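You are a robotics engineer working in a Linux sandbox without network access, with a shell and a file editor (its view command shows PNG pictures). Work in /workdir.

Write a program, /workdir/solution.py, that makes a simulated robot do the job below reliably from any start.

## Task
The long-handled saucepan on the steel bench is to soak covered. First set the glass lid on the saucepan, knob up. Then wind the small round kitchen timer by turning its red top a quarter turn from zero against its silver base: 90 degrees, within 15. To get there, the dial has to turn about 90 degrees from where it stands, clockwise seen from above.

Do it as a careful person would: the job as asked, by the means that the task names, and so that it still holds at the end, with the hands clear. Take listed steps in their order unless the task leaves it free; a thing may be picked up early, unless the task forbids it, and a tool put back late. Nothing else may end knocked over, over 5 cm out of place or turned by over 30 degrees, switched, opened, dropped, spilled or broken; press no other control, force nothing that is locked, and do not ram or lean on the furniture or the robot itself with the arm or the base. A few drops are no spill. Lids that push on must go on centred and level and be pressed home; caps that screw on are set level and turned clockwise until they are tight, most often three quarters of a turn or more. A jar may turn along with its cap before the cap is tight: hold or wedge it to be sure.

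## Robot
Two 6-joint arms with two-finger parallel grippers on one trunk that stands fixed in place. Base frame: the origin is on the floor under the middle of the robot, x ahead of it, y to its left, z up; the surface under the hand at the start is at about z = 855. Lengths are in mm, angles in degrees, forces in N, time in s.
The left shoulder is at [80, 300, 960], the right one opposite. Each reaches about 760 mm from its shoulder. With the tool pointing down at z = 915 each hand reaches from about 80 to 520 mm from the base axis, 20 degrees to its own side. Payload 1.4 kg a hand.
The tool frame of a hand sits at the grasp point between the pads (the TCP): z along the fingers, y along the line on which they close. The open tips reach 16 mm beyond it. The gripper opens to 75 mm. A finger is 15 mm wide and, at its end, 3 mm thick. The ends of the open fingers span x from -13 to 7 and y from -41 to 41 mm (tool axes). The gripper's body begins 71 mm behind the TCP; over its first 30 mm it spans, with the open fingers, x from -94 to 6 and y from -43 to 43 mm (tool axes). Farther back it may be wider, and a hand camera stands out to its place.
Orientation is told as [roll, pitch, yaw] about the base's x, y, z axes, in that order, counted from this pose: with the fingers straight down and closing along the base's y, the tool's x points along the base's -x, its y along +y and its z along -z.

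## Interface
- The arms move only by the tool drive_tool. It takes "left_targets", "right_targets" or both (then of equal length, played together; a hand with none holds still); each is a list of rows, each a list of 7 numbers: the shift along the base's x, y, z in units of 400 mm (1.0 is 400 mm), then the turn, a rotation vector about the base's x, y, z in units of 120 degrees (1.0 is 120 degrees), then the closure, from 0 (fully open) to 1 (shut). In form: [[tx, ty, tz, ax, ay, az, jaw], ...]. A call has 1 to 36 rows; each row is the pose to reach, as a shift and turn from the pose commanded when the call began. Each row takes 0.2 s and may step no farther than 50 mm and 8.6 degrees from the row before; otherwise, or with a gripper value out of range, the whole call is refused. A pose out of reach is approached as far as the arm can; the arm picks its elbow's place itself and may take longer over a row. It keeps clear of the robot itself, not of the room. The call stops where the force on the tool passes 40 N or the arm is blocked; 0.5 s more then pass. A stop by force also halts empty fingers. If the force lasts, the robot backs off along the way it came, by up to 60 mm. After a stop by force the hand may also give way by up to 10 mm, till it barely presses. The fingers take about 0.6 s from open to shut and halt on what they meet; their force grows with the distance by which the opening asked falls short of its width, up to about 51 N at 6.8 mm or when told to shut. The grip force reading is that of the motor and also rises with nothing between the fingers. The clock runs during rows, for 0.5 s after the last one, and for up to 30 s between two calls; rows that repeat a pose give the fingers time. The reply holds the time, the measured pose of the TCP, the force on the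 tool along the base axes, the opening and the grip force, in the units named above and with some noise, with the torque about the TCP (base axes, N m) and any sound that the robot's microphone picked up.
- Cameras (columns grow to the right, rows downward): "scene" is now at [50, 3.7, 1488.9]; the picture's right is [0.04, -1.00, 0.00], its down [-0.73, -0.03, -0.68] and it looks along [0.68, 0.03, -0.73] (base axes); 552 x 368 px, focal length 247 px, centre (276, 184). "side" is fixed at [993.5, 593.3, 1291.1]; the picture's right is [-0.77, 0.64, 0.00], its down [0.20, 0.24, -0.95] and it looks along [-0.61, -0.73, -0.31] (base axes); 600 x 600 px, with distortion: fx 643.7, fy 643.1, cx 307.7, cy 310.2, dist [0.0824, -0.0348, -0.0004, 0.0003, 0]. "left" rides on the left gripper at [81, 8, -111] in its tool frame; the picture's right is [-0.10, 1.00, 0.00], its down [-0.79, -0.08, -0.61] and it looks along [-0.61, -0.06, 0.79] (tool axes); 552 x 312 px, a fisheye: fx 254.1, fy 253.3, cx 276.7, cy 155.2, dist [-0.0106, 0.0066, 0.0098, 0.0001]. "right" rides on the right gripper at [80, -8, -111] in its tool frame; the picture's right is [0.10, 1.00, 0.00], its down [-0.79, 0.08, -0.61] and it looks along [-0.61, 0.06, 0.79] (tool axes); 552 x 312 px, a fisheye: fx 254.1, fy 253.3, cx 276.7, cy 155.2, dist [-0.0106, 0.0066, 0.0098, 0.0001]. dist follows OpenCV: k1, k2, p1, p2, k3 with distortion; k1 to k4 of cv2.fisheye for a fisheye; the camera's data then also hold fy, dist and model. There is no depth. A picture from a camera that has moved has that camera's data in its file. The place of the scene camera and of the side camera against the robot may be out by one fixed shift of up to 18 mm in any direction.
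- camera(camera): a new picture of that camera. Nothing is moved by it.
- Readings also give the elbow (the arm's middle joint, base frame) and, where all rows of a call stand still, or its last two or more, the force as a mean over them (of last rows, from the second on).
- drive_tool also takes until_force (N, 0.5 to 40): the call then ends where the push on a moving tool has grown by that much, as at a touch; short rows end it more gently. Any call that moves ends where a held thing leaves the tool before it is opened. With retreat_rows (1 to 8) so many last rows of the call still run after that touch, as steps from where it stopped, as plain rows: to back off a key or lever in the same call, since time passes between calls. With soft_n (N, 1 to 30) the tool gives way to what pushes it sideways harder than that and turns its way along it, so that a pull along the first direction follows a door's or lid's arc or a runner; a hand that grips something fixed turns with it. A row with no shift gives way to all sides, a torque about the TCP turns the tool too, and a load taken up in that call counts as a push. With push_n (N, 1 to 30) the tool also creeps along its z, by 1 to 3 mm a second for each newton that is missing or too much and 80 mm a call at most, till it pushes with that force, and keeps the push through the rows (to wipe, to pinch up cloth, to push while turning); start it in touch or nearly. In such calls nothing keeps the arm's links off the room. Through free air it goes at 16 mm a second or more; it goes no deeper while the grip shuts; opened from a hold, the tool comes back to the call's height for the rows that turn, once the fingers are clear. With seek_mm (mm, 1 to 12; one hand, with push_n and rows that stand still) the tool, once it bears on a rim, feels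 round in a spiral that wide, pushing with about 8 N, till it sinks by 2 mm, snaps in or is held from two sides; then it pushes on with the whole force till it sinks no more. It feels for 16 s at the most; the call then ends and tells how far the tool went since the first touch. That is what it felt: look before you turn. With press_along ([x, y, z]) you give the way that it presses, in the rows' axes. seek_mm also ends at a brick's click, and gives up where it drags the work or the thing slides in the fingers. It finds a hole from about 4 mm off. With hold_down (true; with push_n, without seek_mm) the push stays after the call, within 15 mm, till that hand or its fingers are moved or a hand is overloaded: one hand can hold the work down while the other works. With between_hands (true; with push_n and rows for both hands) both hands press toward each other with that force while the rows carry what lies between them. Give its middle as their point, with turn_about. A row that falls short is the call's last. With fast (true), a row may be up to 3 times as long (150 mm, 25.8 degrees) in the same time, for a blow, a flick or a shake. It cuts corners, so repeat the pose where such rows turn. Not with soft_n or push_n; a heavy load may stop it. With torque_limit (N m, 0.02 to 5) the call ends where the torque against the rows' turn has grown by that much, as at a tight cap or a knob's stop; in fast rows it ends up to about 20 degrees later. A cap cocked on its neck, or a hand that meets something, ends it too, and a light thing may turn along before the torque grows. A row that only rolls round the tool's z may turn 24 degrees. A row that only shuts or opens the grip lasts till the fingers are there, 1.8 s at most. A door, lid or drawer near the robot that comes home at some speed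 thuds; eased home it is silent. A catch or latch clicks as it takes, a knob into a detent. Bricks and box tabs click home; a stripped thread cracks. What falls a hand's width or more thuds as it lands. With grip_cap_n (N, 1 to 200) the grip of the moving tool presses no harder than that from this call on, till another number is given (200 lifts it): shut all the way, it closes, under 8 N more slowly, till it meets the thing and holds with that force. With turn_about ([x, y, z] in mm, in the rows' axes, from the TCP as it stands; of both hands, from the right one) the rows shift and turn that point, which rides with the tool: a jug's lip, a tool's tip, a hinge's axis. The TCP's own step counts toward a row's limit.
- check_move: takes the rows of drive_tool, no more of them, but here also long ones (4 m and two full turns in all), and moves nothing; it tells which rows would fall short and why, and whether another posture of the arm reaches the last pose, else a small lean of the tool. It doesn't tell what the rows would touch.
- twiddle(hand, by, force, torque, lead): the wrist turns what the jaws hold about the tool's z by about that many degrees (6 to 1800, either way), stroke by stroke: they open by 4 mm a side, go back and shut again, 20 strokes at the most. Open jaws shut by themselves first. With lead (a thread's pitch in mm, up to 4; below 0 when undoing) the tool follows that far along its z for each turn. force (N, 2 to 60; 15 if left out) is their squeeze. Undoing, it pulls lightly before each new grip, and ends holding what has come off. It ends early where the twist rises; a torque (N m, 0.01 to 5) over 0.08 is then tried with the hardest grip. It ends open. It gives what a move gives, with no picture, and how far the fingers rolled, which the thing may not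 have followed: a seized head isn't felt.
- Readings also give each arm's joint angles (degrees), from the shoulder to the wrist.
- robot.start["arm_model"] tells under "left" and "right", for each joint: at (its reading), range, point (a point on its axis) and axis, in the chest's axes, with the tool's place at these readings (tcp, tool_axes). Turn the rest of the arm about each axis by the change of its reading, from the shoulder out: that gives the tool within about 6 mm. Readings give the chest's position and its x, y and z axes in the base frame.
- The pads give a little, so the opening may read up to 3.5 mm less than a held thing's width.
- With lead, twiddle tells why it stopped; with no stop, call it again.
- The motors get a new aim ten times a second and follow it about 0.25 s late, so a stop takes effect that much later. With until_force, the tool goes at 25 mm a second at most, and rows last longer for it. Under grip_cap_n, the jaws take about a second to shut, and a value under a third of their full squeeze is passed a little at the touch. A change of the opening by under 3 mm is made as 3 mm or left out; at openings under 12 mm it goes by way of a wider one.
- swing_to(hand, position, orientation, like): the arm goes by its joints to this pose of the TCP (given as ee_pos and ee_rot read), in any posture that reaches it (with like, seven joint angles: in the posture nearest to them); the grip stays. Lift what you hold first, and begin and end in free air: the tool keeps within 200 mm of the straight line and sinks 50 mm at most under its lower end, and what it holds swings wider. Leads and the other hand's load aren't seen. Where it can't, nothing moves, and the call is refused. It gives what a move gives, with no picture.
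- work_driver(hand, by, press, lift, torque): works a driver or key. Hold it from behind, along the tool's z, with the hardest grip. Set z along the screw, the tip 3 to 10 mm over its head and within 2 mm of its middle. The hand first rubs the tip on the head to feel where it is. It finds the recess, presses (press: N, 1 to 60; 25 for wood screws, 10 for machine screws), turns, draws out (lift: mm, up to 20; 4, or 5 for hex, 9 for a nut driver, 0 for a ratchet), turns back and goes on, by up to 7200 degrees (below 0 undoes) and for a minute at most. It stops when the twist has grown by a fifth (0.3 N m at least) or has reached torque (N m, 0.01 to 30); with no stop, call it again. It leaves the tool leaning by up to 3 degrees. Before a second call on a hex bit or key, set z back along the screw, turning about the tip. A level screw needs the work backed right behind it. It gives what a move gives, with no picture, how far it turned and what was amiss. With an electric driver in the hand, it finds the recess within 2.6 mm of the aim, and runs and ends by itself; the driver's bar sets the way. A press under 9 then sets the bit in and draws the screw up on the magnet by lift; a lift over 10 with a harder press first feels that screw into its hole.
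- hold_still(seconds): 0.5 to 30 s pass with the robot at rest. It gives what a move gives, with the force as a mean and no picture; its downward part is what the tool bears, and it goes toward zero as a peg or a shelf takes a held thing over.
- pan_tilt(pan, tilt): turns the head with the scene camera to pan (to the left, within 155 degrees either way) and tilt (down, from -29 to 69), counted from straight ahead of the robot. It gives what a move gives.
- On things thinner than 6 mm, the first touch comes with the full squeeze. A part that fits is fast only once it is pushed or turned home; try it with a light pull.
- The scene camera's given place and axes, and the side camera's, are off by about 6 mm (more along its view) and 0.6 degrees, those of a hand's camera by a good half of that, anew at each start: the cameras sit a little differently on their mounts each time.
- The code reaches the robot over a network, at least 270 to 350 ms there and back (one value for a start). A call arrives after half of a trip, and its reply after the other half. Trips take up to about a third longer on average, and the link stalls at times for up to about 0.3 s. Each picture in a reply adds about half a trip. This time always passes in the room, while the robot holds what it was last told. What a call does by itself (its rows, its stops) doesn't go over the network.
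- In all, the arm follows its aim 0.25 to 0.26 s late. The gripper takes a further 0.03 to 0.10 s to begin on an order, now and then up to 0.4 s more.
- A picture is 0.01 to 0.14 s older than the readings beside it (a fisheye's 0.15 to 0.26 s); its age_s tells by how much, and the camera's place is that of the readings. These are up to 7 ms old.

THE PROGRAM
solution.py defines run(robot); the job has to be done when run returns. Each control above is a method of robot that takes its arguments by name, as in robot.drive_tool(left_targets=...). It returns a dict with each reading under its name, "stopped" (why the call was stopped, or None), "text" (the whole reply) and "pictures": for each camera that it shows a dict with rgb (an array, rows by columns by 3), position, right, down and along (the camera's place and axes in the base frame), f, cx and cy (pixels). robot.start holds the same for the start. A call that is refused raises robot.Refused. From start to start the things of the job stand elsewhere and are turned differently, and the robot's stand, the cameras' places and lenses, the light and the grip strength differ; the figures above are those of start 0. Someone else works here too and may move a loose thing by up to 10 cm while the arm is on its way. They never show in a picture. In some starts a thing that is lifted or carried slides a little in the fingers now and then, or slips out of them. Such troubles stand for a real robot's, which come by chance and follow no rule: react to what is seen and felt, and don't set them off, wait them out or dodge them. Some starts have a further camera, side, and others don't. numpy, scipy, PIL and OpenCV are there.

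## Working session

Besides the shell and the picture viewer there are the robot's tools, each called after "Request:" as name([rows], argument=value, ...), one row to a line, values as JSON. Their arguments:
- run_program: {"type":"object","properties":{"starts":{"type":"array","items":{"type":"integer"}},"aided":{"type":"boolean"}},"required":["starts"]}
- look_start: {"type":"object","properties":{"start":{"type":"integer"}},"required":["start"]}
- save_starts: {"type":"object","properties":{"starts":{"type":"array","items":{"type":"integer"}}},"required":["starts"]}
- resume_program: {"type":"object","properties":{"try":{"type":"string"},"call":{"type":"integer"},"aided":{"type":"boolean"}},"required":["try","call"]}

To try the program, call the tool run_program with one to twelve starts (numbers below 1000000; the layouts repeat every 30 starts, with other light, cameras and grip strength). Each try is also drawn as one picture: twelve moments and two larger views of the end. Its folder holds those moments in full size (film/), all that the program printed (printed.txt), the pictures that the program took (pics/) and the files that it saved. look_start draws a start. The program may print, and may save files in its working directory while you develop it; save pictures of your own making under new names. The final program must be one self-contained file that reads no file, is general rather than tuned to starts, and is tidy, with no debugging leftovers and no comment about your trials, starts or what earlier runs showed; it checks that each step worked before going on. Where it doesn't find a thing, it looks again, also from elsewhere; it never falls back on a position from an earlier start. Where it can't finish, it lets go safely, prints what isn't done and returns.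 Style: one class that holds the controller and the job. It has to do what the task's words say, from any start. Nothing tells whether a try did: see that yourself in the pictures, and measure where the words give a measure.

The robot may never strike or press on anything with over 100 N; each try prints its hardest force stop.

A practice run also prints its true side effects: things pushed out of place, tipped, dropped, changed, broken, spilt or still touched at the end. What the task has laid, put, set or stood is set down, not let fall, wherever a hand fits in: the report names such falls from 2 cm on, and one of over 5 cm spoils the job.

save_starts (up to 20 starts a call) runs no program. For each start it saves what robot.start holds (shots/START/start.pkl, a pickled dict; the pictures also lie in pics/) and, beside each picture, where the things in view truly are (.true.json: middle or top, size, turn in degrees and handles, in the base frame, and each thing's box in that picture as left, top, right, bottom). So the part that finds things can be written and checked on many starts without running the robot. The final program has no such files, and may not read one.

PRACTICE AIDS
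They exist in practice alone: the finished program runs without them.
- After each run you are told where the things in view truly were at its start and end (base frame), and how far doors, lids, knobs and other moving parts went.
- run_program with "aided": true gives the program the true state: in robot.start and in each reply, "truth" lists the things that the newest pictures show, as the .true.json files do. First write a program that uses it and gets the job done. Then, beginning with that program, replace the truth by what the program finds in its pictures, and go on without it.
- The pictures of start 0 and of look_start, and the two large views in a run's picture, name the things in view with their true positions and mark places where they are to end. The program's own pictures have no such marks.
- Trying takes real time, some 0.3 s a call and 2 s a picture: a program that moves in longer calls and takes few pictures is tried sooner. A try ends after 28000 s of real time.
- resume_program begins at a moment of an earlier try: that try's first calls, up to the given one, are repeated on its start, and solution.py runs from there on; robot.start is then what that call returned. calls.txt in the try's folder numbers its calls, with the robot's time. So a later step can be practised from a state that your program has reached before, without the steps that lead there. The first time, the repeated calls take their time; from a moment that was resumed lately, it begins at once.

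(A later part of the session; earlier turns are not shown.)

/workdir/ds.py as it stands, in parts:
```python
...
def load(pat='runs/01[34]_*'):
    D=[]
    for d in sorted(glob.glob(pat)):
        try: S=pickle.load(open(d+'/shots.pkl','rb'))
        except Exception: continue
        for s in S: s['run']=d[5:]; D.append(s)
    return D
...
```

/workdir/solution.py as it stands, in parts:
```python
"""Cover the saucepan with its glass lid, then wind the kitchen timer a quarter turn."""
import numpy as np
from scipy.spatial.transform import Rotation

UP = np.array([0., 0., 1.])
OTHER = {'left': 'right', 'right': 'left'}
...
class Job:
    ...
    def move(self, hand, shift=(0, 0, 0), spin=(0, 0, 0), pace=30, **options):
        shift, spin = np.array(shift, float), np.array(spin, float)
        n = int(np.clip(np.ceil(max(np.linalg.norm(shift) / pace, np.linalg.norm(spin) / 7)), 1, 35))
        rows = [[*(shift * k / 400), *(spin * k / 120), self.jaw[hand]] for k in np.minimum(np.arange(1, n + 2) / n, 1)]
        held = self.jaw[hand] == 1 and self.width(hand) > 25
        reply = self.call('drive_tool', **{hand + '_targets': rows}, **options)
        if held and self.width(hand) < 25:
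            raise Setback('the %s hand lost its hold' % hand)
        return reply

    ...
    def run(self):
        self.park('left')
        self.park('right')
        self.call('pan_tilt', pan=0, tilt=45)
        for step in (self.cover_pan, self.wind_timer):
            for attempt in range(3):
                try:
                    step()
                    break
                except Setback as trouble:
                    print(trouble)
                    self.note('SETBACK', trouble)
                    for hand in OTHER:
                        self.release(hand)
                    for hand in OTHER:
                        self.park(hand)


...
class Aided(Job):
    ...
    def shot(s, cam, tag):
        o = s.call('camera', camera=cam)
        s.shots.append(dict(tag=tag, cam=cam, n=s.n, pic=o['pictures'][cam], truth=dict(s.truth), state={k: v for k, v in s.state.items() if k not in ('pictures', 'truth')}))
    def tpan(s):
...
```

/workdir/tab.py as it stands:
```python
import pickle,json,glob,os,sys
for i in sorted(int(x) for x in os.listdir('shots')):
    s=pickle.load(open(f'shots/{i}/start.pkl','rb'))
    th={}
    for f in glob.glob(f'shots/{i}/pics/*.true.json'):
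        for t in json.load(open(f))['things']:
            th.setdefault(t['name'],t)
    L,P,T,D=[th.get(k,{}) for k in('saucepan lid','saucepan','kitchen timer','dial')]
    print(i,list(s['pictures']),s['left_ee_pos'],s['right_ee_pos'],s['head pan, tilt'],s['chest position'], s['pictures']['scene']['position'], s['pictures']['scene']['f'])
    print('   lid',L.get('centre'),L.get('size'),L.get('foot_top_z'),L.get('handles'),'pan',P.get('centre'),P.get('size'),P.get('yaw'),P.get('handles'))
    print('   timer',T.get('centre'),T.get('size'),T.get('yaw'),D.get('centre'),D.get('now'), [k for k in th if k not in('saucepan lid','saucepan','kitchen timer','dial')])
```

View /workdir/start0/pics/000_scene.png

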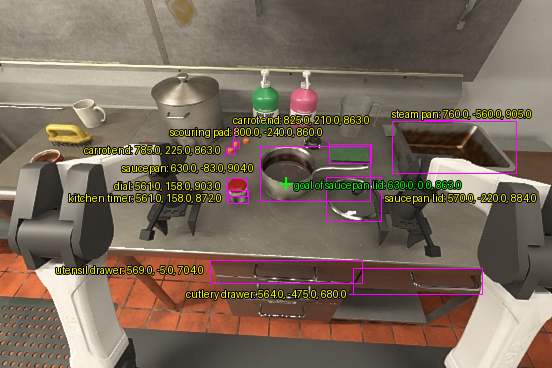

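```bash
cd /workdir; cat runs/01[34]_*/debug.txt | grep -v '#' | sed 's/.*tim \[[^]]*\] [-0-9]* [-0-9.]* //' | sort | uniq -c | sort -rn | head; python -c "
import pickle
S=pickle.load(open('runs/014_start11/shots.pkl','rb'))
for s in S:
    if s['tag'] in('timer_after','timer_end','rest'): print(s['tag'],{k:v for k,v in s['state'].items() if k not in('arm_model',)}, {k:v for k,v in s['pic'].items() if k!='rgb'});print()
"; tail -30 runs/014_start11/calls.txt | cut -c1-200; python tab.py | grep -v '^   ' | cut -c1-170 | head -12
```

```text
   1153 
      2 stopped in row 4 (right hand): the held thing left the tool; the commanded pose is now the measured one
      1 stopped in row 5 (left hand): the held thing left the tool; the commanded pose is now the measured one
      1 stopped in row 3 (right hand): the held thing left the tool; the commanded pose is now the measured one
rest {'stopped': None, 'text': 'taken', 't': 65.1, 'left_ee_pos': [526.4, 149.6, 1082.5], 'left_ee_rot': [-0.5, -41.1, -16.9], 'left_wrist_force': [-2.6, 0.5, -1.7], 'left_wrist_torque': [-0.02, -0.06, 0.03], 'left_width': 75.0, 'left_finger_force': 0.1, 'left_joint angles': [17.8, 24.8, 0.0, 57.3, 56.8, 90.1, 0.7], 'left_elbow': [185.1, 260.0, 1200.0], 'right_ee_pos': [581.4, 39.7, 1044.4], 'right_ee_rot': [1.1, -74.3, 31.1], 'right_wrist_force': [5.1, 2.6, -1.0], 'right_wrist_torque': [0.04, 0.03, 0.01], 'right_width': 75.0, 'right_finger_force': 0.0, 'right_joint angles': [33.3, 30.3, 0.0, 81.7, -6.4, 91.0, 0.6], 'right_elbow': [187.9, -216.0, 1188.0], 'chest position': [0.1, -0.0, 959.9], 'chest axes': [[1.0, 0.0, 0.0], [0.0, 1.0, 0.0], [0.0, 0.0, 1.0]], 'head pan, tilt': [0.0, 45.1], "left joints allow a turn about the tool's z of": [120.0, -120.0], "right joints allow a turn about the tool's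 z of": [110.0, -120.0], 'taken': '', 'left_mean force': [-2.5, 0.84, -1.39], 'right_mean force': [5.78, 3.23, 1.07], 'right hand out of reach, approached as far as the arm can': 'row 1 (row 1: the arm is stretched; short by 7.0 mm and 0.0 degrees)'} {'position': array([ 400.3,  196.7, 1111.1]), 'right': array([0.3649, 0.9293, 0.0563]), 'down': array([ 0.1627, -0.1232,  0.9789]), 'along': array([ 0.9167, -0.3481, -0.1962]), 'f': 254.1, 'cx': 276.7, 'cy': 155.2, 'fy': 253.3, 'dist': array([-0.0106,  0.0066,  0.0098,  0.0001]), 'model': 'fisheye', 'age_s': 0.22}

rest {'stopped': None, 'text': 'taken', 't': 121.7, 'left_ee_pos': [619.4, 114.9, 1034.6], 'left_ee_rot': [15.8, -64.8, -35.7], 'left_wrist_force': [5.3, -2.1, 0.8], 'left_wrist_torque': [-0.04, 0.08, -0.06], 'left_width': 74.6, 'left_finger_force': 0.1, 'left_joint angles': [19.0, 26.3, 0.0, 82.8, 5.1, 90.6, -7.0], 'left_elbow': [188.9, 254.9, 1197.0], 'right_ee_pos': [547.0, 13.5, 1079.8], 'right_ee_rot': [0.2, -51.1, 32.7], 'right_wrist_force': [-3.6, -1.0, -0.6], 'right_wrist_torque': [0.04, -0.05, -0.06], 'right_width': 75.0, 'right_finger_force': 0.0, 'right_joint angles': [32.7, 40.0, 0.0, 39.7, 49.2, 89.8, 0.0], 'right_elbow': [220.2, -196.9, 1161.7], 'chest position': [0.1, -0.0, 959.9], 'chest axes': [[1.0, 0.0, 0.0], [0.0, 1.0, 0.0], [0.0, 0.0, 1.0]], 'head pan, tilt': [0.0, 45.1], "left joints allow a turn about the tool's z of": [110.0, -120.0], "right joints allow a turn about the tool's z of": [120.0, -120.0], 'taken': '', 'left_mean force': [-7.29, 2.86, 0.02], 'right_mean force': [-3.44, -1.79, -1.88], 'right hand out of reach, approached as far as the arm can': 'row 1 (row 1: the arm is stretched; short by 7.0 mm and 0.0 degrees)'} {'position': array([ 437.3,  -68.1, 1086.3]), 'right': array([-0.5915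,  0.8029, -0.0738]), 'down': array([-0.0243,  0.0737,  0.997 ]), 'along': array([ 0.8059,  0.5916, -0.0241]), 'f': 254.1, 'cx': 276.7, 'cy': 155.2, 'fy': 253.3, 'dist': array([-0.0106,  0.0066,  0.0098,  0.0001]), 'model': 'fisheye', 'age_s': 0.227}

timer_after {'stopped': None, 'text': 'taken', 't': 176.3, 'left_ee_pos': [500.4, 85.6, 995.1], 'left_ee_rot': [-88.6, 3.2, 21.3], 'left_wrist_force': [1.6, 1.1, -0.7], 'left_wrist_torque': [-0.25, 0.22, -0.09], 'left_width': 61.3, 'left_finger_force': 32.5, 'left_joint angles': [5.9, 34.5, 0.0, 113.7, -55.1, 27.1, 90.5], 'left_elbow': [228.8, 283.0, 1178.1], 'right_ee_pos': [504.1, 41.5, 987.2], 'right_ee_rot': [90.1, -37.2, -1.4], 'right_wrist_force': [-2.6, -1.5, -0.8], 'right_wrist_torque': [0.35, 0.0, 0.1], 'right_width': 61.2, 'right_finger_force': 36.0, 'right_joint angles': [20.2, 47.2, 0.0, 86.6, -44.0, 21.5, 53.0], 'right_elbow': [261.0, -225.9, 1138.8], 'chest position': [0.1, -0.0, 959.9], 'chest axes': [[1.0, 0.0, 0.0], [0.0, 1.0, 0.0], [0.0, 0.0, 1.0]], 'head pan, tilt': [0.0, 45.1], "left joints allow a turn about the tool's z of": [200.0, -20.0], "right joints allow a turn about the tool's z of": [60.0, -170.0], 'taken': '', 'left_mean force': [0.35, 0.19, -0.41], 'right_mean force': [-3.12, -2.06, 1.67], 'right hand out of reach, approached as far as the arm can': 'row 1 (row 1: the arm is stretched; short by 7.0 mm and 0.0 degrees)'} {'position': array([383. , 157.1, 994.9]), 'right': array([ 0.029 ,  0.037 , -0.9989]), 'down': array([0.5156, 0.8556, 0.0466]), 'along': array([ 0.8564, -0.5163,  0.0057]), 'f': 254.1, 'cx': 276.7, 'cy': 155.2, 'fy': 253.3, 'dist': array([-0.0106,  0.0066,  0.0098,  0.0001]), 'model': 'fisheye', 'age_s': 0.215}

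timer_end {'stopped': None, 'text': 'taken', 't': 195.9, 'left_ee_pos': [497.3, 322.8, 971.1], 'left_ee_rot': [0.9, -26.1, 1.7], 'left_wrist_force': [3.4, 0.9, 2.0], 'left_wrist_torque': [0.02, 0.0, -0.03], 'left_width': 75.0, 'left_finger_force': 0.1, 'left_joint angles': [-2.7, 22.1, 0.0, 81.3, 50.5, 90.5, -0.9], 'left_elbow': [178.9, 306.0, 1205.1], 'right_ee_pos': [507.1, -69.7, 979.9], 'right_ee_rot': [89.3, -35.7, -4.9], 'right_wrist_force': [3.3, 0.9, -1.9], 'right_wrist_torque': [0.0, 0.09, -0.05], 'right_width': 75.0, 'right_finger_force': 0.1, 'right_joint angles': [7.5, 41.1, 0.0, 98.7, -47.3, 12.8, 51.8], 'right_elbow': [252.1, -275.1, 1159.2], 'chest position': [0.1, -0.0, 959.9], 'chest axes': [[1.0, 0.0, 0.0], [0.0, 1.0, 0.0], [0.0, 0.0, 1.0]], 'head pan, tilt': [0.0, 45.1], "left joints allow a turn about the tool's z of": [120.0, -120.0], "right joints allow a turn about the tool's z of": [60.0, -170.0], 'taken': '', 'left_mean force': [4.17, 0.92, 1.63], 'right_mean force': [3.16, 0.53, -0.93], 'right hand out of reach, approached as far as the arm can': 'row 1 (row 1: the arm is stretched; short by 7.0 mm and 0.0 degrees)'} {'position': array([ 374.5,  325.2, 1033.6]), 'right': array([0.0504, 0.9971, 0.057 ]), 'down': array([ 0.441 , -0.0733,  0.8945]), 'along': array([ 0.8961, -0.02  , -0.4435]), 'f': 254.1, 'cx': 276.7, 'cy': 155.2, 'fy': 253.3, 'dist': array([-0.0106,  0.0066,  0.0098,  0.0001]), 'model': 'fisheye', 'age_s': 0.217}

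114 156.0 s drive_tool
115 156.4 s camera
116 158.8 s drive_tool
117 159.2 s camera
118 160.8 s drive_tool
119 162.1 s drive_tool
120 162.4 s camera
121 164.3 s drive_tool
122 165.5 s drive_tool
123 165.9 s camera
124 167.9 s drive_tool
125 168.2 s camera
126 172.3 s drive_tool
127 173.7 s drive_tool
128 175.0 s drive_tool
129 176.3 s drive_tool
130 176.6 s camera
131 178.0 s drive_tool
132 179.8 s drive_tool
133 183.5 s drive_tool
134 185.0 s drive_tool
135 185.3 s camera
136 186.9 s drive_tool
137 188.4 s drive_tool
138 189.9 s drive_tool
139 191.4 s drive_tool
140 192.9 s drive_tool
141 194.2 s drive_tool
142 195.9 s drive_tool
143 196.2 s camera
0 ['scene', 'right', 'left', 'side'] [397.9, 298.9, 885.1] [397.1, -300.4, 885.0] [2.2, 46.9] [-0.0, 0.1, 960.0] [  50.     3.7 1488.9] 247.3
1 ['scene', 'right', 'left', 'side'] [397.3, 301.4, 885.9] [397.4, -300.6, 884.7] [6.7, 47.9] [0.1, 0.1, 960.0] [  48.2   11.2 1487.3] 217.6
2 ['scene', 'right', 'left', 'side'] [398.0, 298.5, 885.9] [397.9, -297.7, 884.4] [-15.4, 50.3] [-0.1, 0.0, 960.0] [  42.7  -24.4 1483.3] 256.8
3 ['scene', 'right', 'left', 'side'] [306.0, 301.4, 884.9] [399.5, -301.6, 884.7] [-4.1, 41.6] [0.1, 0.0, 960.0] [  55.5   -7.3 1498.1] 224.3
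4 ['scene', 'right', 'left', 'side'] [397.3, 302.6, 885.6] [396.7, -303.4, 884.5] [-6.4, 54.4] [-0.0, -0.0, 960.1] [  40.    -9.6 1477. ] 213.4
5 ['scene', 'right', 'left', 'side'] [397.0, 299.1, 885.9] [396.8, -297.0, 884.6] [-10.0, 61.0] [0.1, -0.0, 960.0] [  29.8  -13.3 1467.5] 229.5
6 ['scene', 'right', 'left', 'side'] [397.6, 299.7, 885.4] [399.1, -299.8, 884.3] [-12.4, 38.6] [-0.1, 0.0, 960.1] [  56.1  -22.5 1503.5] 262.2
7 ['scene', 'right', 'left', 'side'] [397.1, 300.9, 885.2] [396.6, -299.3, 884.4] [-0.8, 44.1] [0.2, -0.2, 960.0] [ 5.3100e+01 -1.3000e+00  1.4937e+03] 283.9
8 ['scene', 'right', 'left', 'side'] [399.1, 301.1, 885.0] [397.2, -299.6, 884.3] [7.3, 54.9] [-0.0, 0.1, 960.1] [  39.1   10.9 1476.1] 264.4
9 ['scene', 'right', 'left', 'side'] [397.2, 300.7, 886.1] [397.6, -297.5, 884.4] [-7.4, 43.8] [-0.0, 0.0, 960.0] [  52.7  -12.8 1494.3] 213.2
10 ['scene', 'right', 'left', 'side'] [399.0, 300.7, 887.1] [397.6, -297.5, 884.7] [-4.4, 41.4] [-0.1, -0.1, 960.0] [  55.7   -7.8 1498.6] 209.4
11 ['scene', 'right', 'left', 'side'] [399.6, 299.7, 885.5] [398.0, -300.5, 884.2] [-8.0, 53.6] [0.1, -0.0, 959.9] [  40.9  -12.3 1478.2] 214.8
```

```bash
cd /workdir; cat > main.py <<'EOF'
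"""Cover the saucepan with its glass lid, then wind the kitchen timer a quarter turn.

Lengths are in mm and angles in degrees. The things are all round, so a pose is a pair (centre, axis),
and each is found by fitting its outline to the edges of a picture.
"""
import cv2
import numpy as np
from scipy.spatial.transform import Rotation

UP = np.array([0., 0., 1.])
OTHER = {'left': 'right', 'right': 'left'}
SIDE = {'left': 1, 'right': -1}

BENCH = 855
PAN_RIM = 93      # rim over the bench
LID_RING = 11     # ring of the lid over the bench that it lies on
SEAT = 5          # ring of the seated lid over the rim
KNOB = 41         # grip on the knob over the ring
DIAL = 56         # grip on the dial over the timer's underside
WINDING = 93      # a quarter turn and what the timer runs down while it is put back

# An outline is a list of (part, polarity, weight). A part is an arc (radius, height, first and last bearing
# from the camera's side) or a profile [(radius, height), ...]. Polarity tells which side is the brighter one.
KNOB_PROFILE = [(11, 19.3), (9.5, 29), (19.7, 36.5), (19.7, 43), (14, 45.5), (0, 46.5)]
RING = [((81, 1.3, 0, 70), 0.3, 1), ((80.7, 1.7, 90, 160), 0, 0.5), ((78.7, -2.3, 70, 160), 0.7, 0.8),
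        ((89.3, -1.8, 45, 110), 0.1, 1), ((87.7, -5.3, 0, 55), -0.4, 0.7), ((78, -11.5, 110, 165), -0.6, 0.6),
        ((11, 19.3, 0, 80), 0.6, 2)]
OUTLINES = {
    'saucepan': [((87.7, 0, 0, 35), 0.3, 1), ((87.7, -0.5, 35, 135), 0.5, 1), ((88.4, 0, 135, 180), -0.5, 1),
                 ((82.5, -6.4, 80, 180), 0.6, 1), ((81.3, -63, 120, 180), -0.7, 1),
                 ([(84.7, -72), (84.7, -15)], -0.4, 0.7)],
    'lid': RING + [(KNOB_PROFILE, 0.6, 2.5)],
    'held lid': RING + [(KNOB_PROFILE[:2], 0.6, 2.5)],
    'timer': [([(31, -8), (29.5, -1.5), (27.5, 2.7), (22.3, 5.5), (0, 7)], 0.8, 1), ((30, -8, 0, 75), 0.8, 1.3),
              ((30.7, -21, 0, 70), -0.6, 1), ((29.3, -53.5, 0, 60), 0, 0.4), ([(30.5, -52), (31, -22)], 0, 0.4)],
    'timer base': [((28, 0, 0, 180), 0.3, 1), ([(31, -50), (31, -4)], -0.4, 1), ((31, -49, 0, 70), -0.7, 1),
                   ((30, -35, 0, 55), -0.3, 0.5)],
}
LEAST_SCORE = {'saucepan': 0.42, 'lid': 0.36, 'held lid': 0.3, 'timer': 0.5, 'timer base': 0.45}
FINGER = np.array([(-37, 37.5, -30), (-9.5, 37.5, 12), (6.5, 37.5, 16), (6.5, 40.4, 16), (6.5, 45, -10), (6.5, 51, -25)])


def unit(v):
    return v / (np.linalg.norm(v, axis=-1, keepdims=True) + 1e-12)


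def length(v):
    return np.linalg.norm(v)


def level(v):
    return np.array([v[0], v[1], 0.])


def angle(a, b):
    return np.degrees(np.arccos(np.clip(a @ b, -1, 1)))


def turn(axis, degrees):
    return Rotation.from_rotvec(np.radians(degrees) * np.asarray(axis, float)).as_matrix()


def rotvec(matrix):
    return Rotation.from_matrix(matrix).as_rotvec(degrees=True)


def between(a, b):
    return turn(unit(np.cross(a, b)), angle(a, b))


def tool(heading, lean, roll=0):
    """Axes of a tool that leans from straight down toward a heading."""
    yaw = np.degrees(np.arctan2(heading[1], heading[0]))
    return turn(UP, yaw) @ turn([0, 1, 0], -lean) @ np.diag([-1., 1., -1.]) @ turn(UP, roll)


def project(view, points):
    q = (points - view['position']) @ np.array([view['right'], view['down'], view['along']]).T
    radius = np.hypot(q[..., 0], q[..., 1]) + 1e-9
    if view.get('model') == 'fisheye':
        bearing = np.arctan2(radius, q[..., 2])
        scale = bearing * np.polyval([*view['dist'][::-1], 1], bearing ** 2) / radius
    else:
        scale = 1 / np.maximum(q[..., 2], 1)
    return q[..., :2] * scale[..., None] * [view['f'], view.get('fy', view['f'])] + [view['cx'], view['cy']]


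def brightness(view):
    return np.sqrt(view['rgb'].mean(axis=2, dtype=np.float32) + 4)


def paleness(view):
    """A grey picture in which red is dark."""
    root = np.sqrt(view['rgb'].astype(np.float32) + 4)
    return root[..., 1] - 0.6 * root[..., 0]


def edges(image):
    """Thin edges at twice the size, with their direction once signed and once unsigned."""
    image = cv2.GaussianBlur(cv2.resize(image, None, fx=2, fy=2, interpolation=cv2.INTER_CUBIC), (0, 0), 1.5)
    gy, gx = np.gradient(image)
    size = np.hypot(gx, gy) + 1e-9
    c, s = gx / size, gy / size
    v, u = np.indices(size.shape, dtype=np.float32)
    ahead, behind = (cv2.remap(size, u + k * c, v + k * s, cv2.INTER_LINEAR) for k in (1, -1))
    weight = (size >= ahead) * (size > behind) * size ** 2 / (size ** 2 + (2 * np.median(size)) ** 2)
    return weight[..., None] * np.dstack([c, s, c * c - s * s, 2 * c * s])


def support(view, field, points, sides, polarity):
    """How well the edges of a picture bear out each point of an outline."""
    pixels = project(view, points)
    c, s = np.moveaxis(unit(project(view, points + sides) - pixels), -1, 0)
    found = cv2.remap(field, (2 * pixels + 0.5).astype(np.float32), None, cv2.INTER_LINEAR)
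    unsigned = found[..., 2] * (c * c - s * s) + found[..., 3] * 2 * c * s
    signed = found[..., 0] * c + found[..., 1] * s
    return unsigned * (1 - abs(polarity)) + signed * polarity


def trace(outline, eye):
    """Points, sides, polarities and weights of an outline about the z axis, seen from (x, 0, z)."""
    pieces = []
    for part, polarity, weight in outline:
        if np.ndim(part) == 1:
            r, z, first, last = part
            spans = [((r, z, np.radians(first)), (r, z, np.radians(last)))]
        else:
            spans, corner = [], np.pi
            for (r, z), (r1, z1) in zip(part, part[1:]):
                grazing = (r - (r - r1) * (eye[2] - z) / (z1 - z)) / eye[0]
                bearing = np.arccos(np.clip(grazing, -1, 1))
                if bearing > corner:
                    spans.append(((r, z, corner), (r, z, bearing)))
                if abs(grazing) < 1:
                    spans.append(((r, z, bearing), (r1, z1, bearing)))
                corner = bearing
        for a, b in spans:
            size = length([b[0] - a[0], b[1] - a[1], a[0] * (b[2] - a[2])])
            r, z, bearing = np.linspace(a, b, 2 + int(size / (2 + a[0] / 18))).T
            line = np.c_[r * np.cos(bearing), r * np.sin(bearing), z]
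            points = (line[1:] + line[:-1]) / 2
            sides = unit(np.cross(np.diff(line, axis=0), eye - points))
            pieces.append(np.c_[points, sides, np.tile([polarity, weight * size / len(points)], (len(points), 1))])
    half = np.vstack(pieces)
    both = np.vstack([half, half * [1, -1, 1, 1, -1, 1, 1, 1]])
    return both[:, :3], both[:, 3:6], both[:, 6], both[:, 7] / both[:, 7].sum()


def frame(view, centre, axis):
    """Axes of a round thing, as rows, with x toward the camera's side."""
    y = unit(np.cross(axis, view['position'] - centre))
    return np.stack(np.broadcast_arrays(np.cross(y, axis), y, axis), axis=-2)


def search(rate, field, spread, blurs, count):
    """The best rated offset and its score, by breeding trials on ever sharper edges."""
    rng = np.random.default_rng(0)
    trials = rng.normal(size=(count, len(spread)))
    for blur in blurs:
        soft = cv2.GaussianBlur(field, (0, 0), 2 * blur) * (5 * blur)
        for _ in range(3):
            batches = np.array_split(trials, 1 + len(trials) // 2000)
            scores = np.hstack([rate(soft, batch * spread) for batch in batches]) - 0.004 * (trials ** 2).sum(axis=1)
            best = trials[np.argsort(-scores)[:40]]
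            a, b, c = best[rng.integers(len(best), size=(3, 500))]
            step = rng.choice([0, 0.6], size=(len(a), 1), p=[0.3, 0.7])
            jitter = 0.4 * blur * rng.normal(size=a.shape) / np.maximum(spread, 4)
            trials = np.vstack([best, a + step * (b - c) + jitter])
    return best[0] * spread, scores.max()


def fit(view, thing, guess, spread, tilt):
    """The pose of a thing near a guess that may be off by about spread and tilt, and the score of the fit."""
    centre, axis = guess
    axes = frame(view, centre, axis)
    points, sides, polarity, weight = trace(OUTLINES[thing], axes @ (view['position'] - centre))

    def tip(offsets):
        return Rotation.from_rotvec(offsets[..., 3:] @ axes[:2], degrees=True).apply(axis)

    def rate(soft, offsets):
        centres = centre + offsets[:, :3]
        frames = frame(view, centres, tip(offsets))
        return support(view, soft, points @ frames + centres[:, None], sides @ frames, polarity) @ weight

    field = edges(paleness(view) if thing == 'timer' else brightness(view))
    blurs = (4, 2.5, 1.5, 1, 0.8) if view.get('model') == 'fisheye' else (2.5, 1.5, 1, 0.8)
    count = 3000 if np.max(spread) < 20 else 12000
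    offset, score = search(rate, field, np.r_[np.ones(3) * spread, tilt, tilt], blurs, count)
    return (centre + offset[:3], tip(offset)), score


def mount_error(view, tcp, axes):
    """How far a hand camera sits from its stated place (tool axes), told by its view of the open fingers."""
    line = np.array([np.interp(np.linspace(0, 5, 41), range(6), column) for column in FINGER.T]).T
    points, sides = [], []
    for mirror in (1, -1):
        edge = tcp + line * [1, mirror, 1] @ axes.T
        points.append((edge[1:] + edge[:-1]) / 2)
        sides.append(mirror * unit(np.cross(view['position'] - edge[1:], np.diff(edge, axis=0))))
    points, sides = np.vstack(points), np.vstack(sides)

    def rate(soft, shifts):
        return support(view, soft, points + shifts[:, None] @ axes.T, sides, 0.5).mean(axis=1)

    return search(rate, edges(brightness(view)), np.full(3, 4.), (3, 2, 2, 1.5, 1, 1, 0.8, 0.8), 800)


def handle_direction(view, pan):
    """The level direction from the pan's centre in which a bright, narrow strip runs."""
    image = cv2.GaussianBlur(brightness(view), (0, 0), 0.7)
    yaw = np.radians(np.arange(0, 360, 2))
    ways = np.c_[np.cos(yaw), np.sin(yaw), 0 * yaw][:, None]
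    spokes = pan + ways * np.arange(120, 240, 8)[:, None] - 6 * UP

    def beside(*offsets):
        pixels = [project(view, spokes + offset * np.cross(UP, ways)).astype(np.float32) for offset in offsets]
        return np.max([cv2.remap(image, p, None, cv2.INTER_LINEAR) for p in pixels], axis=0)

    return ways[np.argmax(np.median(beside(-4, 0, 4) - beside(-20, 20), axis=1)), 0]


class Job:
    """Controller and job. A step that finds something amiss raises RuntimeError and is begun anew."""

    def __init__(self, robot):
        self.robot = robot
        self.state = dict(robot.start)
        self.jaw = {hand: 0. for hand in OTHER}
        self.mount = {hand: np.zeros(3) for hand in OTHER}
        self.origin = {}
        self.pan = None
        self.wound = 0.

    def note(self, *a): pass  #dev

    # Readings and reach

    def call(self, control, **arguments):
        try:
            reply = getattr(self.robot, control)(**arguments)
        except self.robot.Refused as refusal:
            raise RuntimeError('%s was refused: %s' % (control, refusal))
        self.state.update(reply)
        return reply

    def position(self, hand):
        return np.array(self.state[hand + '_ee_pos'], float)

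    def axes(self, hand):
        reading = Rotation.from_euler('xyz', self.state[hand + '_ee_rot'], degrees=True)
        return reading.as_matrix() @ np.diag([-1., 1., -1.])

    def holds(self, hand):
        return self.jaw[hand] == 1 and self.state[hand + '_width'] > 25

    def radial(self, hand, point):
        return level(point - [60, 300 * SIDE[hand], 0])

    def heading(self, hand, point):
        return unit(self.radial(hand, point))

    def distance(self, hand, point):
        return length(self.radial(hand, point))

    def reach(self, lean, z):
        """How far out the tool gets at this lean and height."""
        s, c = np.sin(np.radians(lean)), np.cos(np.radians(lean))
        return 20 + np.sqrt(max(510 ** 2 - (z + 240 * c + 43 * s - 960) ** 2, 0)) + 240 * s - 43 * c

    def lean_for(self, hand, point, least, most, spare=10):
        need = self.distance(hand, point) + spare
        return next((lean for lean in np.arange(least, most) if self.reach(lean, point[2]) >= need), most)

    # Moving

    def move(self, hand, shift=(0, 0, 0), spin=(0, 0, 0), pace=30, **options):
        shift, spin = np.array(shift, float), np.array(spin, float)
        count = int(np.clip(np.ceil(max(length(shift) / pace, length(spin) / 7)), 1, 35))
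        shares = np.minimum(np.arange(1, count + 2) / count, 1)
        rows = [[*(shift * share / 400), *(spin * share / 120), self.jaw[hand]] for share in shares]
        held = self.holds(hand)
        stopped = self.call('drive_tool', **{hand + '_targets': rows}, **options)['stopped']
        if stopped or (held and not self.holds(hand)):
            raise RuntimeError(stopped or 'the %s hand lost its hold' % hand)

    def go(self, hand, position, axes=None, within=np.inf, pace=30):
        """Move by what the readings lack, again if need be, since the soft arm rests off its command."""
        for _ in range(4):
            spin = np.zeros(3) if axes is None else rotvec(axes @ self.axes(hand).T)
            self.move(hand, position - self.position(hand), spin, pace)
            if length(position - self.position(hand)) < within:
                break

    def grip(self, hand, part, width, force):
        self.jaw[hand] = 1.
        self.move(hand, grip_cap_n=force)
        if abs(self.state[hand + '_width'] - width) > 4.5:
            self.release(hand)
            raise RuntimeError('the %s is not between the fingers' % part)

    def release(self, hand):
        self.jaw[hand] = 0.
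        self.origin.pop(hand, None)
        self.move(hand)

    def park(self, hand):
        here = self.position(hand)
        if here[2] < BENCH + 130:
            self.go(hand, level(here - 50 * self.axes(hand)[:, 2]) + (BENCH + 150) * UP)
        spot = np.array([350., 380. * SIDE[hand], BENCH + 190])
        self.go(hand, spot, tool(self.heading(hand, spot), 25))

    def lift(self, hand, rise):
        """Raise a load that the arm sags under, keeping its place and lean."""
        start, axes = self.position(hand), self.axes(hand)
        self.move(hand, 35 * UP + 6 * self.heading(hand, start), -3 * axes[:, 1], pace=15)
        for _ in range(8):
            if self.position(hand)[2] - start[2] > rise:
                return
            drift = level(start - self.position(hand))
            self.move(hand, 12 * UP + drift / 2, rotvec(axes @ self.axes(hand).T) / 2)
        raise RuntimeError('the load does not come up')

    def put_back(self, hand):
        """Lower the held thing onto the place it came from till the hand falls behind its command, and let go."""
        spot, axes, give = self.origin[hand]
        out = self.heading(hand, spot)
        self.go(hand, spot + 60 * UP - 20 * out, axes)
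        self.go(hand, spot + 18 * UP, axes)
        lag = 0
        for _ in range(20):
            before = self.position(hand)
            self.move(hand, level(spot - before) / 2 * (lag < 3) - 5 * UP, pace=3)
            lag += 5 + self.position(hand)[2] - before[2]
            if lag > give and before[2] < spot[2] + 10:
                break
        self.release(hand)
        self.move(hand, 70 * UP - 50 * out)

    # Seeing

    def look(self, camera):
        if camera in OTHER:
            self.call('hold_still', seconds=0.5)
        view = dict(self.call('camera', camera=camera)['pictures'][camera])
        if camera in OTHER:
            view['position'] = view['position'] - self.axes(camera) @ self.mount[camera]
        return view

    def calibrate(self, hand):
        """Correct the place of a hand's camera, if its fingers show clearly."""
        error, score = mount_error(self.look(hand), self.position(hand), self.axes(hand))
        self.note('mount', hand, error, score)  #dev
        if score > 0.5:
            self.mount[hand] = self.mount[hand] + error

    def locate(self, view, thing, guess, spread, tilt):
        pose, score = fit(view, thing, guess, spread, tilt)
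        if score < LEAST_SCORE[thing]:
            raise RuntimeError('the %s is not where it was expected' % thing)
        return pose

    def views(self):
        """Pictures of the bench from one viewpoint after another."""
        for pan in (0, 25, -25):
            self.call('pan_tilt', pan=pan, tilt=45)
            yield self.look('scene')
        for hand in OTHER:
            self.go(hand, np.array([380., 150. * SIDE[hand], BENCH + 330]), tool([1, -0.2 * SIDE[hand]], 5))
            view = self.look(hand)
            self.park(hand)
            yield view

    def scan(self, view, thing, height):
        """The best fit of a thing that stands upright anywhere within reach."""
        rough = 3 if view.get('model') == 'fisheye' else 0.3
        (centre, _), score = fit(view, thing, (np.array([540., 0., BENCH + height]), UP), [130, 200, 6], rough)
        return centre, score

    def find_pan_and_lid(self):
        for view in self.views():
            pan, score = self.scan(view, 'saucepan', PAN_RIM)
            if score < 0.47:
                continue
            self.pan, self.handle = pan, handle_direction(view, pan)
            centre, score = self.scan(view, 'lid', LID_RING)
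            if score > 0.42:
                return centre, UP
            lid, score = fit(view, 'lid', (pan + SEAT * UP, UP), [15, 15, 4], 5)
            if score > 0.42:
                return lid
        raise RuntimeError('the saucepan and its lid were not both found')

    def find_timer(self):
        for view in self.views():
            centre, score = self.scan(view, 'timer', DIAL)
            if score > 0.6:
                return centre
        raise RuntimeError('the timer was not found')

    # The lid

    def face_pan(self, eye):
        out = self.heading(eye, self.pan)
        spot = self.pan - 160 * out + 130 * UP
        if length(spot - self.position(eye)) > 40:
            self.go(eye, spot, tool(out, self.lean_for(eye, spot, 40, 60)), within=10)

    def watch_pan(self, eye):
        """The rim as the free hand's camera sees it; it is known to be level, which rights that view."""
        for _ in range(3):
            self.face_pan(eye)
            view = self.look(eye)
            rim = self.locate(view, 'saucepan', (self.pan, UP), [35, 35, 15], 4)
            expected, self.pan = self.pan, view['position'] + between(rim[1], UP) @ (rim[0] - view['position'])
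            self.pan[2] = BENCH + PAN_RIM
            if length(self.pan - expected) < 40:
                return rim
        raise RuntimeError('the saucepan does not stay in one place')

    def pick_lid(self, hand, lid):
        """Take the lid by its knob; returns the lid's axis in the tool's frame."""
        normal = lid[1]
        knob = lid[0] + KNOB * normal
        out = self.heading(hand, knob)
        lean = 61
        if lid[0][2] > BENCH + PAN_RIM / 2:
            lean = self.lean_for(hand, self.pan + (SEAT + KNOB + 40) * UP, 54, 76) + 4
            lean = max(lean - np.degrees(np.arcsin(normal @ out)), self.lean_for(hand, knob, 45, 76))
        spot = knob - 95 * out + 55 * UP
        self.go(hand, spot, tool(out, self.lean_for(hand, spot, 42, 70)))
        for spread, tilt, most, back, above, within in ((25, 4, 50, 45, 18, 6), (8, 3, 20, 0, 0, 3)):
            lid = self.locate(self.look(hand), 'lid', lid, spread, tilt)
            expected, knob = knob, lid[0] + KNOB * lid[1]
            if length(knob - expected) > most:
                raise RuntimeError('the lid has moved')
            out = self.heading(hand, knob)
            self.go(hand, knob - back * out + above * UP, tool(out, lean), within, pace=20)
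        self.note('near', fit(self.look(hand), 'lid', lid, 5, 2)[0][0] - lid[0])  #dev
        self.grip(hand, 'knob', 40, 200)
        self.origin[hand] = self.position(hand), self.axes(hand), 20
        return self.axes(hand).T @ normal

    def free_lid(self, hand):
        """Draw the lid out from under the pan's handle before it rises."""
        self.lift(hand, 10)
        aside = np.cross(UP, self.handle)
        aside *= -np.sign(aside @ self.heading(hand, self.position(hand)))
        offset = self.position(hand) - self.pan
        pull = np.clip(135 - offset @ aside, 0, None) * (offset @ self.handle > 0) * aside
        self.move(hand, pull + 5 * UP)
        spot, axes, give = self.origin[hand]
        self.origin[hand] = spot + pull, axes, give
        self.go(hand, level(self.position(hand)) + (self.pan[2] + 100) * UP)

    def lay_lid(self, hand, normal, rim):
        """Bring the lid over the rim under the other hand's eye, far edge low if the arm reaches, and set it down."""
        eye, out = OTHER[hand], self.heading(hand, self.pan)
        flat = between(self.axes(hand) @ normal, UP) @ self.axes(hand)
        flat = between(unit(level(flat[:, 2])), out) @ flat
        flat_lean = angle(flat[:, 2], -UP)
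        over = self.pan + (SEAT + KNOB + 30) * UP
        lean = self.lean_for(hand, over, flat_lean - 4, flat_lean + 8, spare=0)
        pitch = lean - flat_lean
        short = max(5, self.distance(hand, self.pan) - self.reach(lean, over[2]))
        pitched = turn(np.cross(UP, out), -pitch)
        self.note('lay', hand, 'flat', flat_lean, 'pitch', pitch, 'short', short)  #dev
        self.go(hand, over + 15 * UP - (short + 10) * out, pitched @ flat)
        offset = None
        for look in range(6):
            view = self.look(eye)
            rim = self.locate(view, 'saucepan', rim, [12, 12, 3], 1)
            upright = between(rim[1], UP)
            here = self.position(hand)
            if offset is None:
                normal = self.axes(hand) @ normal
                offset = here - KNOB * normal - self.pan
            else:
                offset, normal = offset + here - before, pitched @ UP
            guess = rim[0] + upright.T @ offset, upright.T @ normal
            lid = self.locate(view, 'held lid', guess, 8 if look else 16, 4 if look else 5)
            offset, normal, before = upright @ (lid[0] - rim[0]), upright @ lid[1], here
            miss, fix = level(-short * out - offset), between(normal, pitched @ UP)
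            spot = here + miss + KNOB * (fix @ normal - normal)
            axes, seat = fix @ self.axes(hand), spot[2] - offset[2] + SEAT
            self.note('hover', offset, normal, miss, rotvec(fix))  #dev
            if look and length(miss) < 3 and length(rotvec(fix)) < 2.5:
                break
            self.go(hand, level(spot) + (seat + 36 - 2 * look) * UP, axes)
        lag = 0
        for _ in range(24):
            before = self.position(hand)
            if before[2] > seat + 14 + 1.5 * max(pitch, 0):
                self.move(hand, 0.7 * level(spot - before) - 6 * UP, rotvec(axes @ self.axes(hand).T) / 2, pace=4)
                continue
            self.move(hand, 2.5 * out * (lag > 3 and pitch < 0) - 6 * UP, pace=4)
            lag += 6 + self.position(hand)[2] - before[2]
            self.note('down', lag, self.position(hand) - spot, self.position(hand)[2] - seat)  #dev
            if lag > (38 if pitch < 3 else 22):
                break
        self.release(hand)
        self.move(hand, 45 * UP - 90 * out)
        return rim

    def cover_pan(self):
        lid = self.find_pan_and_lid()
        for _ in range(4):
            hand = min(('right', 'left'), key=lambda arm: self.distance(arm, lid[0]))
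            eye = OTHER[hand]
            self.face_pan(eye)
            normal = self.pick_lid(hand, lid)
            if lid[0][2] > BENCH + PAN_RIM / 2:
                self.lift(hand, 35)
                rim = self.watch_pan(eye)
            else:
                rim = self.watch_pan(eye)
                self.free_lid(hand)
            rim = self.lay_lid(hand, normal, rim)
            centre, axis = self.locate(self.look(eye), 'lid', (rim[0] + 6 * rim[1], rim[1]), [12, 12, 4], 4)
            upright = between(rim[1], UP)
            offset, axis = upright @ (centre - rim[0]), upright @ axis
            self.note('LAID', offset, angle(axis, UP))  #dev
            if angle(axis, UP) < 1.7 and offset[2] < 5.7:
                return
            lid = self.pan + offset, axis
        raise RuntimeError('the lid does not sit level')

    # The timer

    def pick_timer(self, dial):
        out = self.heading('left', dial)
        axes = tool(out, self.lean_for('left', dial + 15 * UP, 25, 50))
        self.go('left', dial + 70 * UP - 55 * out, axes)
        timer = dial, UP
        for spread, tilt, most, back, above, within in ((25, 4, 50, 12, 32, 4), (8, 3, 20, 0, 9, 3), (5, 2, 12, 0, 0, 2)):
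            expected, timer = timer[0], self.locate(self.look('left'), 'timer', timer, spread, tilt)
            if length(timer[0] - expected) > most:
                raise RuntimeError('the timer has moved')
            self.go('left', timer[0] - back * out + above * UP, axes, within, pace=15)
        self.grip('left', 'dial', 61, 40)
        self.origin['left'] = self.position('left'), self.axes('left'), 3.5
        return self.axes('left').T @ timer[1]

    def take_base(self, axis):
        """Lay the timer on its side in mid-air and grip its base from below with the right hand."""
        spot, axes, _ = self.origin['left']
        out = self.heading('left', spot)
        self.move('left', 70 * UP - 25 * out)
        crowded = np.clip(580 - self.pan[0], 0, 70)
        station = np.array([max(self.pan[0] - 195, 385), 80, BENCH + 145 + crowded])
        sideways = turn(UP, -8) @ turn([1, 0, 0], -90) @ between(out, [1, 0, 0]) @ axes
        self.go('left', station + 15 * UP, sideways)
        self.go('left', station)
        top = self.axes('left') @ axis
        base = self.position('left') - DIAL * top, -top
        self.go('right', base[0] - 110 * top, between(unit(level(top)), top) @ tool(top, 90, -46))
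        for spread, tilt, gap, within in ((15, 5, 45, 4), (6, 3, 22, 2.5), (4, 2, -9, 2.5)):
            base = self.locate(self.look('right'), 'timer base', base, spread, tilt)
            facing = between(self.axes('right')[:, 2], -base[1]) @ self.axes('right')
            self.go('right', base[0] + gap * base[1], facing, within, pace=15)
        self.note('in', self.axes('right').T @ (fit(self.look('right'), 'timer base', base, 4, 2)[0][0] - self.position('right')))  #dev
        self.grip('right', 'base', 61, 40)

    def twist(self):
        """Turn the base against the dial, counting the roll between the two hands."""
        first, already = self.axes('left').T @ self.axes('right'), self.wound
        for _ in range(4):
            self.move('right', spin=(WINDING - self.wound) * self.axes('right')[:, 2])
            if not self.holds('left'):
                raise RuntimeError('the dial left the fingers')
            self.wound = already + rotvec(first.T @ self.axes('left').T @ self.axes('right'))[2]
            self.note('wound', self.wound)  #dev
            if abs(self.wound - WINDING) < 2.5:
                break

    def wind_timer(self):
        if abs(self.wound - WINDING) > 8:
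            axis = self.pick_timer(self.find_timer())
            self.take_base(axis)
            self.look('left')  #dev
            self.twist()
            self.look('left')  #dev
            self.release('right')
            self.move('right', -110 * self.axes('right')[:, 2])
            self.put_back('left')
        if abs(self.wound - WINDING) > 8:
            raise RuntimeError('the dial has turned by %.0f degrees' % self.wound)

    # The job

    def clear(self):
        """Put down whatever is held and bring both hands out of the way."""
        for hand in sorted(OTHER, key=lambda arm: arm in self.origin):
            for _ in range(3):
                try:
                    if hand in self.origin and self.holds(hand):
                        self.put_back(hand)
                    elif self.jaw[hand]:
                        self.release(hand)
                        self.move(hand, -60 * self.axes(hand)[:, 2])
                    self.park(hand)
                    break
                except RuntimeError as trouble:
                    print('Clearing the %s hand: %s' % (hand, trouble))

    def attempt(self, step):
        for _ in range(6):
            try:
                step()
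                return True
            except RuntimeError as trouble:
                print('Setback:', trouble)
                self.note('SETBACK', trouble)  #dev
            finally:
                self.clear()
        return False

    def run(self):
        for hand in OTHER:
            self.calibrate(hand)
        self.clear()
        if not self.attempt(self.cover_pan):
            print('Not done: the lid is not seated on the saucepan, and the timer is not wound.')
        elif not self.attempt(self.wind_timer):
            print('Not done: the lid is on, but the timer is not wound and put back.')
        else:
            print('Done: the lid is on and the timer is wound.')


def run(robot):
    Job(robot).run()
EOF
cat > dev.py <<'EOF'


import pickle, time, traceback
np.set_printoptions(precision=1, suppress=True, linewidth=200)
_fit = fit
class Dev(Job):
    def __init__(s, robot):
        s.truth = {}; s.shots = []; s.f = open('debug.txt', 'w'); s.n = 0
        s.take(robot.start); super().__init__(robot)
        global fit
        def fit(view, thing, guess, spread, tilt):
            t = time.process_time(); pose, score = _fit(view, thing, guess, spread, tilt)
            view['fits'].append(dict(thing=thing, guess=guess, spread=spread, tilt=tilt, pose=pose, score=score))
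            s.note('fit', view['cam'], view['k'], thing, 'score %.2f' % score, pose[0], 'off', pose[0] - guess[0], 'tip', angle(pose[1], guess[1]), 'cpu', time.process_time() - t)
            return pose, score
    def take(s, o):
        for t in o.get('truth') or []: s.truth[t['name']] = t
    def note(s, *a):
        print('   #', *[np.round(x, 1) if isinstance(x, float) else (x.round(2) if isinstance(x, np.ndarray) else x) for x in a], file=s.f, flush=True)
    def call(s, name, **k):
        s.n += 1
        o = super().call(name, **k); s.take(o)
        if name == 'drive_tool':
            h = 'left' if 'left_targets' in k else 'right'; r = np.array(k[h + '_targets'][-1]); T = s.truth; tr = ''
            try:
                l, t, p = T['saucepan lid'], T['kitchen timer'], T['saucepan']; a = np.radians(p['yaw'])
                tr = '| lid %s %s pan %s tim %s %s %s' % (l['centre'], l['tilt'], np.array(p['centre'][:2]) - 83 * np.array([np.cos(a), np.sin(a)]), t['centre'], t['tilt'], T['dial']['now'])
            except KeyError: pass
            print(s.n, s.state['t'], h, r[:3] * 400, r[3:6] * 120, r[6], '->', s.position(h), s.state[h + '_ee_rot'], s.state[h + '_width'], 'F', s.state[h + '_wrist_force'], tr, o['stopped'] or '', file=s.f, flush=True)
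        for key in o:
            if 'sound' in key or 'heard' in key: s.note('SOUND', key, o[key])
        return o
    def look(s, cam):
        v = super().look(cam); v.update(cam=cam, k=len(s.shots), n=s.n, fits=[], truth=dict(s.truth), state={k: x for k, x in s.state.items() if k not in ('pictures', 'truth', 'arm_model')})
        s.shots.append(v); return v

def run(robot):
    j = Dev(robot)
    try: j.run()
    except Exception: print(traceback.format_exc()[-900:])
    finally: pickle.dump(j.shots, open('shots.pkl', 'wb'))
EOF
cat main.py dev.py > solution.py; python -c "import solution"
```

```text
(no output)
```

Request:
run_program(starts=[0,11,26], aided=true)

```text
start 0: the program ran to its end; ended at 168 s after 101 calls; force stops 0; side effects: none; picture: runs/015_start0/film.png
truly, at the start (base frame, mm): saucepan lid middle [570.0, -220.0, 884.0], turned -90.0 degrees; saucepan middle [630.0, -83.0, 904.0], turned -90.0 degrees; dial middle [561.0, 158.0, 903.0], turned to 0.0 degrees (shut 0.0, open 355.0); kitchen timer middle [561.0, 158.0, 872.0], turned -51.0 degrees; cutlery drawer middle [564.0, -475.0, 680.0], slid to 0.0 (shut 0.0, open 400.0); sponge middle [670.0, 530.0, 871.0]; utensil drawer middle [569.0, -5.0, 704.0], slid to 0.0 (shut 0.0, open 400.0); carrot end middle [785.0, 225.0, 863.0], turned -10.0 degrees; scouring pad middle [800.0, -240.0, 860.0], turned -90.0 degrees; carrot end middle [825.0, 210.0, 863.0], turned -90.0 degrees; steam pan middle [760.0, -560.0, 905.0], turned -90.0 degrees
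truly, at the end (base frame, mm): saucepan lid middle [631.0, 1.0, 970.0], turned -71.0 degrees; saucepan middle [631.0, -82.0, 904.0], turned -90.0 degrees; dial middle [561.0, 156.0, 903.0], turned to 89.6 degrees (shut 0.0, open 355.0); kitchen timer middle [561.0, 156.0, 872.0], turned 39.0 degrees; sponge middle [670.0, 530.0, 871.0]; cutlery drawer middle [564.0, -475.0, 680.0], slid to 0.0 (shut 0.0, open 400.0)
truly, parts that move: dial turns from 0 (shut) to 355 (open) degrees: 0 at the start, 0 to 91 on the way, 89.6 at the end; cutlery drawer slides from 0 (shut) to 400 (open) mm: 0 at the start, 0 to 0 on the way, 0 at the end; utensil drawer slides from 0 (shut) to 400 (open) mm: 0 at the start, 0 to 0 on the way, 0 at the end; towel drawer slides from 0 (shut) to 400 (open) mm: 0 at the start, 0 to 0 on the way, 0 at the end; sanitiser pump slides from 0 (shut) to 20 (open) mm: -0 at the start, -0 to -0 on the way, -0 at the end; dish soap pump slides from 0 (shut) to 20 (open) mm: -0 at the start, -0 to -0 on the way, -0 at the end
Done: the lid is on and the timer is wound.

start 11: the program ran to its end; ended at 396 s after 260 calls; force stops 0; side effects: kitchen timer was pushed out of place; picture: runs/015_start11/film.png
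truly, at the start (base frame, mm): saucepan lid middle [620.0, -120.0, 884.0], turned -90.0 degrees; saucepan middle [680.0, 17.0, 904.0], turned -90.0 degrees; dial middle [542.0, 325.0, 903.0], turned to 0.0 degrees (shut 0.0, open 355.0); kitchen timer middle [542.0, 325.0, 872.0], turned -32.0 degrees; cutlery drawer middle [614.0, -375.0, 680.0], slid to 0.0 (shut 0.0, open 400.0); utensil drawer middle [619.0, 95.0, 704.0], slid to 0.0 (shut 0.0, open 400.0); carrot end middle [835.0, 325.0, 863.0], turned -10.0 degrees; steam pan middle [810.0, -460.0, 905.0], turned -90.0 degrees
truly, at the end (base frame, mm): saucepan lid middle [689.0, 97.0, 971.0], turned -83.0 degrees; saucepan middle [687.0, 15.0, 904.0], turned -91.0 degrees; dial middle [439.0, 332.0, 903.0], turned to 88.7 degrees (shut 0.0, open 355.0); kitchen timer middle [439.0, 332.0, 872.0], turned 52.0 degrees; utensil drawer middle [619.0, 95.0, 704.0], slid to 0.0 (shut 0.0, open 400.0); scouring pad middle [850.0, -140.0, 860.0], turned -90.0 degrees; steel scourer middle [890.0, 0.0, 872.0], turned -90.0 degrees; cutlery drawer middle [614.0, -375.0, 680.0], slid to 0.0 (shut 0.0, open 400.0)
truly, parts that move: dial turns from 0 (shut) to 355 (open) degrees: 0 at the start, 0 to 91.2 on the way, 88.7 at the end; cutlery drawer slides from 0 (shut) to 400 (open) mm: 0 at the start, 0 to 0 on the way, 0 at the end; utensil drawer slides from 0 (shut) to 400 (open) mm: 0 at the start, 0 to 0 on the way, 0 at the end; towel drawer slides from 0 (shut) to 400 (open) mm: 0 at the start, 0 to 0 on the way, 0 at the end; sanitiser pump slides from 0 (shut) to 20 (open) mm: -0 at the start, -0 to -0 on the way, -0 at the end; dish soap pump slides from 0 (shut) to 20 (open) mm: -0 at the start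, -0 to -0 on the way, -0 at the end
Setback: stopped in row 4 (right hand): the held thing left the tool; the commanded pose is now the measured one
Setback: stopped in row 4 (left hand): the held thing left the tool; the commanded pose is now the measured one
Setback: stopped in row 4 (left hand): the held thing left the tool; the commanded pose is now the measured one
Setback: stopped in row 4 (left hand): the held thing left the tool; the commanded pose is now the measured one
Setback: stopped in row 4 (left hand): the held thing left the tool; the commanded pose is now the measured one
Done: the lid is on and the timer is wound.

start 26: the program ran to its end; ended at 169 s after 103 calls; force stops 0; side effects: none; picture: runs/015_start26/film.png
truly, at the start (base frame, mm): saucepan lid middle [570.0, -120.0, 884.0], turned -90.0 degrees; saucepan middle [630.0, 17.0, 904.0], turned -90.0 degrees; dial middle [577.0, 245.0, 903.0], turned to 0.0 degrees (shut 0.0, open 355.0); kitchen timer middle [577.0, 245.0, 872.0], turned -53.0 degrees; cutlery drawer middle [564.0, -375.0, 680.0], slid to 0.0 (shut 0.0, open 400.0); utensil drawer middle [569.0, 95.0, 704.0], slid to 0.0 (shut 0.0, open 400.0); carrot end middle [785.0, 325.0, 863.0], turned -10.0 degrees; steam pan middle [760.0, -460.0, 905.0], turned -90.0 degrees; sponge middle [670.0, 630.0, 871.0]; carrot end middle [825.0, 310.0, 863.0], turned -90.0 degrees; scouring pad middle [800.0, -140.0, 860.0], turned -90.0 degrees
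truly, at the end (base frame, mm): saucepan lid middle [630.0, 100.0, 970.0], turned -76.0 degrees; saucepan middle [630.0, 17.0, 904.0], turned -90.0 degrees; dial middle [577.0, 244.0, 903.0], turned to 90.2 degrees (shut 0.0, open 355.0); kitchen timer middle [577.0, 244.0, 872.0], turned 38.0 degrees; cutlery drawer middle [564.0, -375.0, 680.0], slid to 0.0 (shut 0.0, open 400.0); sponge middle [670.0, 630.0, 871.0]; steam pan middle [760.0, -460.0, 905.0], turned -90.0 degrees
truly, parts that move: dial turns from 0 (shut) to 355 (open) degrees: 0 at the start, 0 to 91.8 on the way, 90.2 at the end; cutlery drawer slides from 0 (shut) to 400 (open) mm: 0 at the start, 0 to 0 on the way, 0 at the end; utensil drawer slides from 0 (shut) to 400 (open) mm: 0 at the start, 0 to 0 on the way, 0 at the end; sanitiser pump slides from 0 (shut) to 20 (open) mm: -0 at the start, -0 to -0 on the way, -0 at the end; dish soap pump slides from 0 (shut) to 20 (open) mm: -0 at the start, -0 to -0 on the way, -0 at the end; towel drawer slides from 0 (shut) to 400 (open) mm: 0 at the start, 0 to 0 on the way, 0 at the end
Done: the lid is on and the timer is wound.
```

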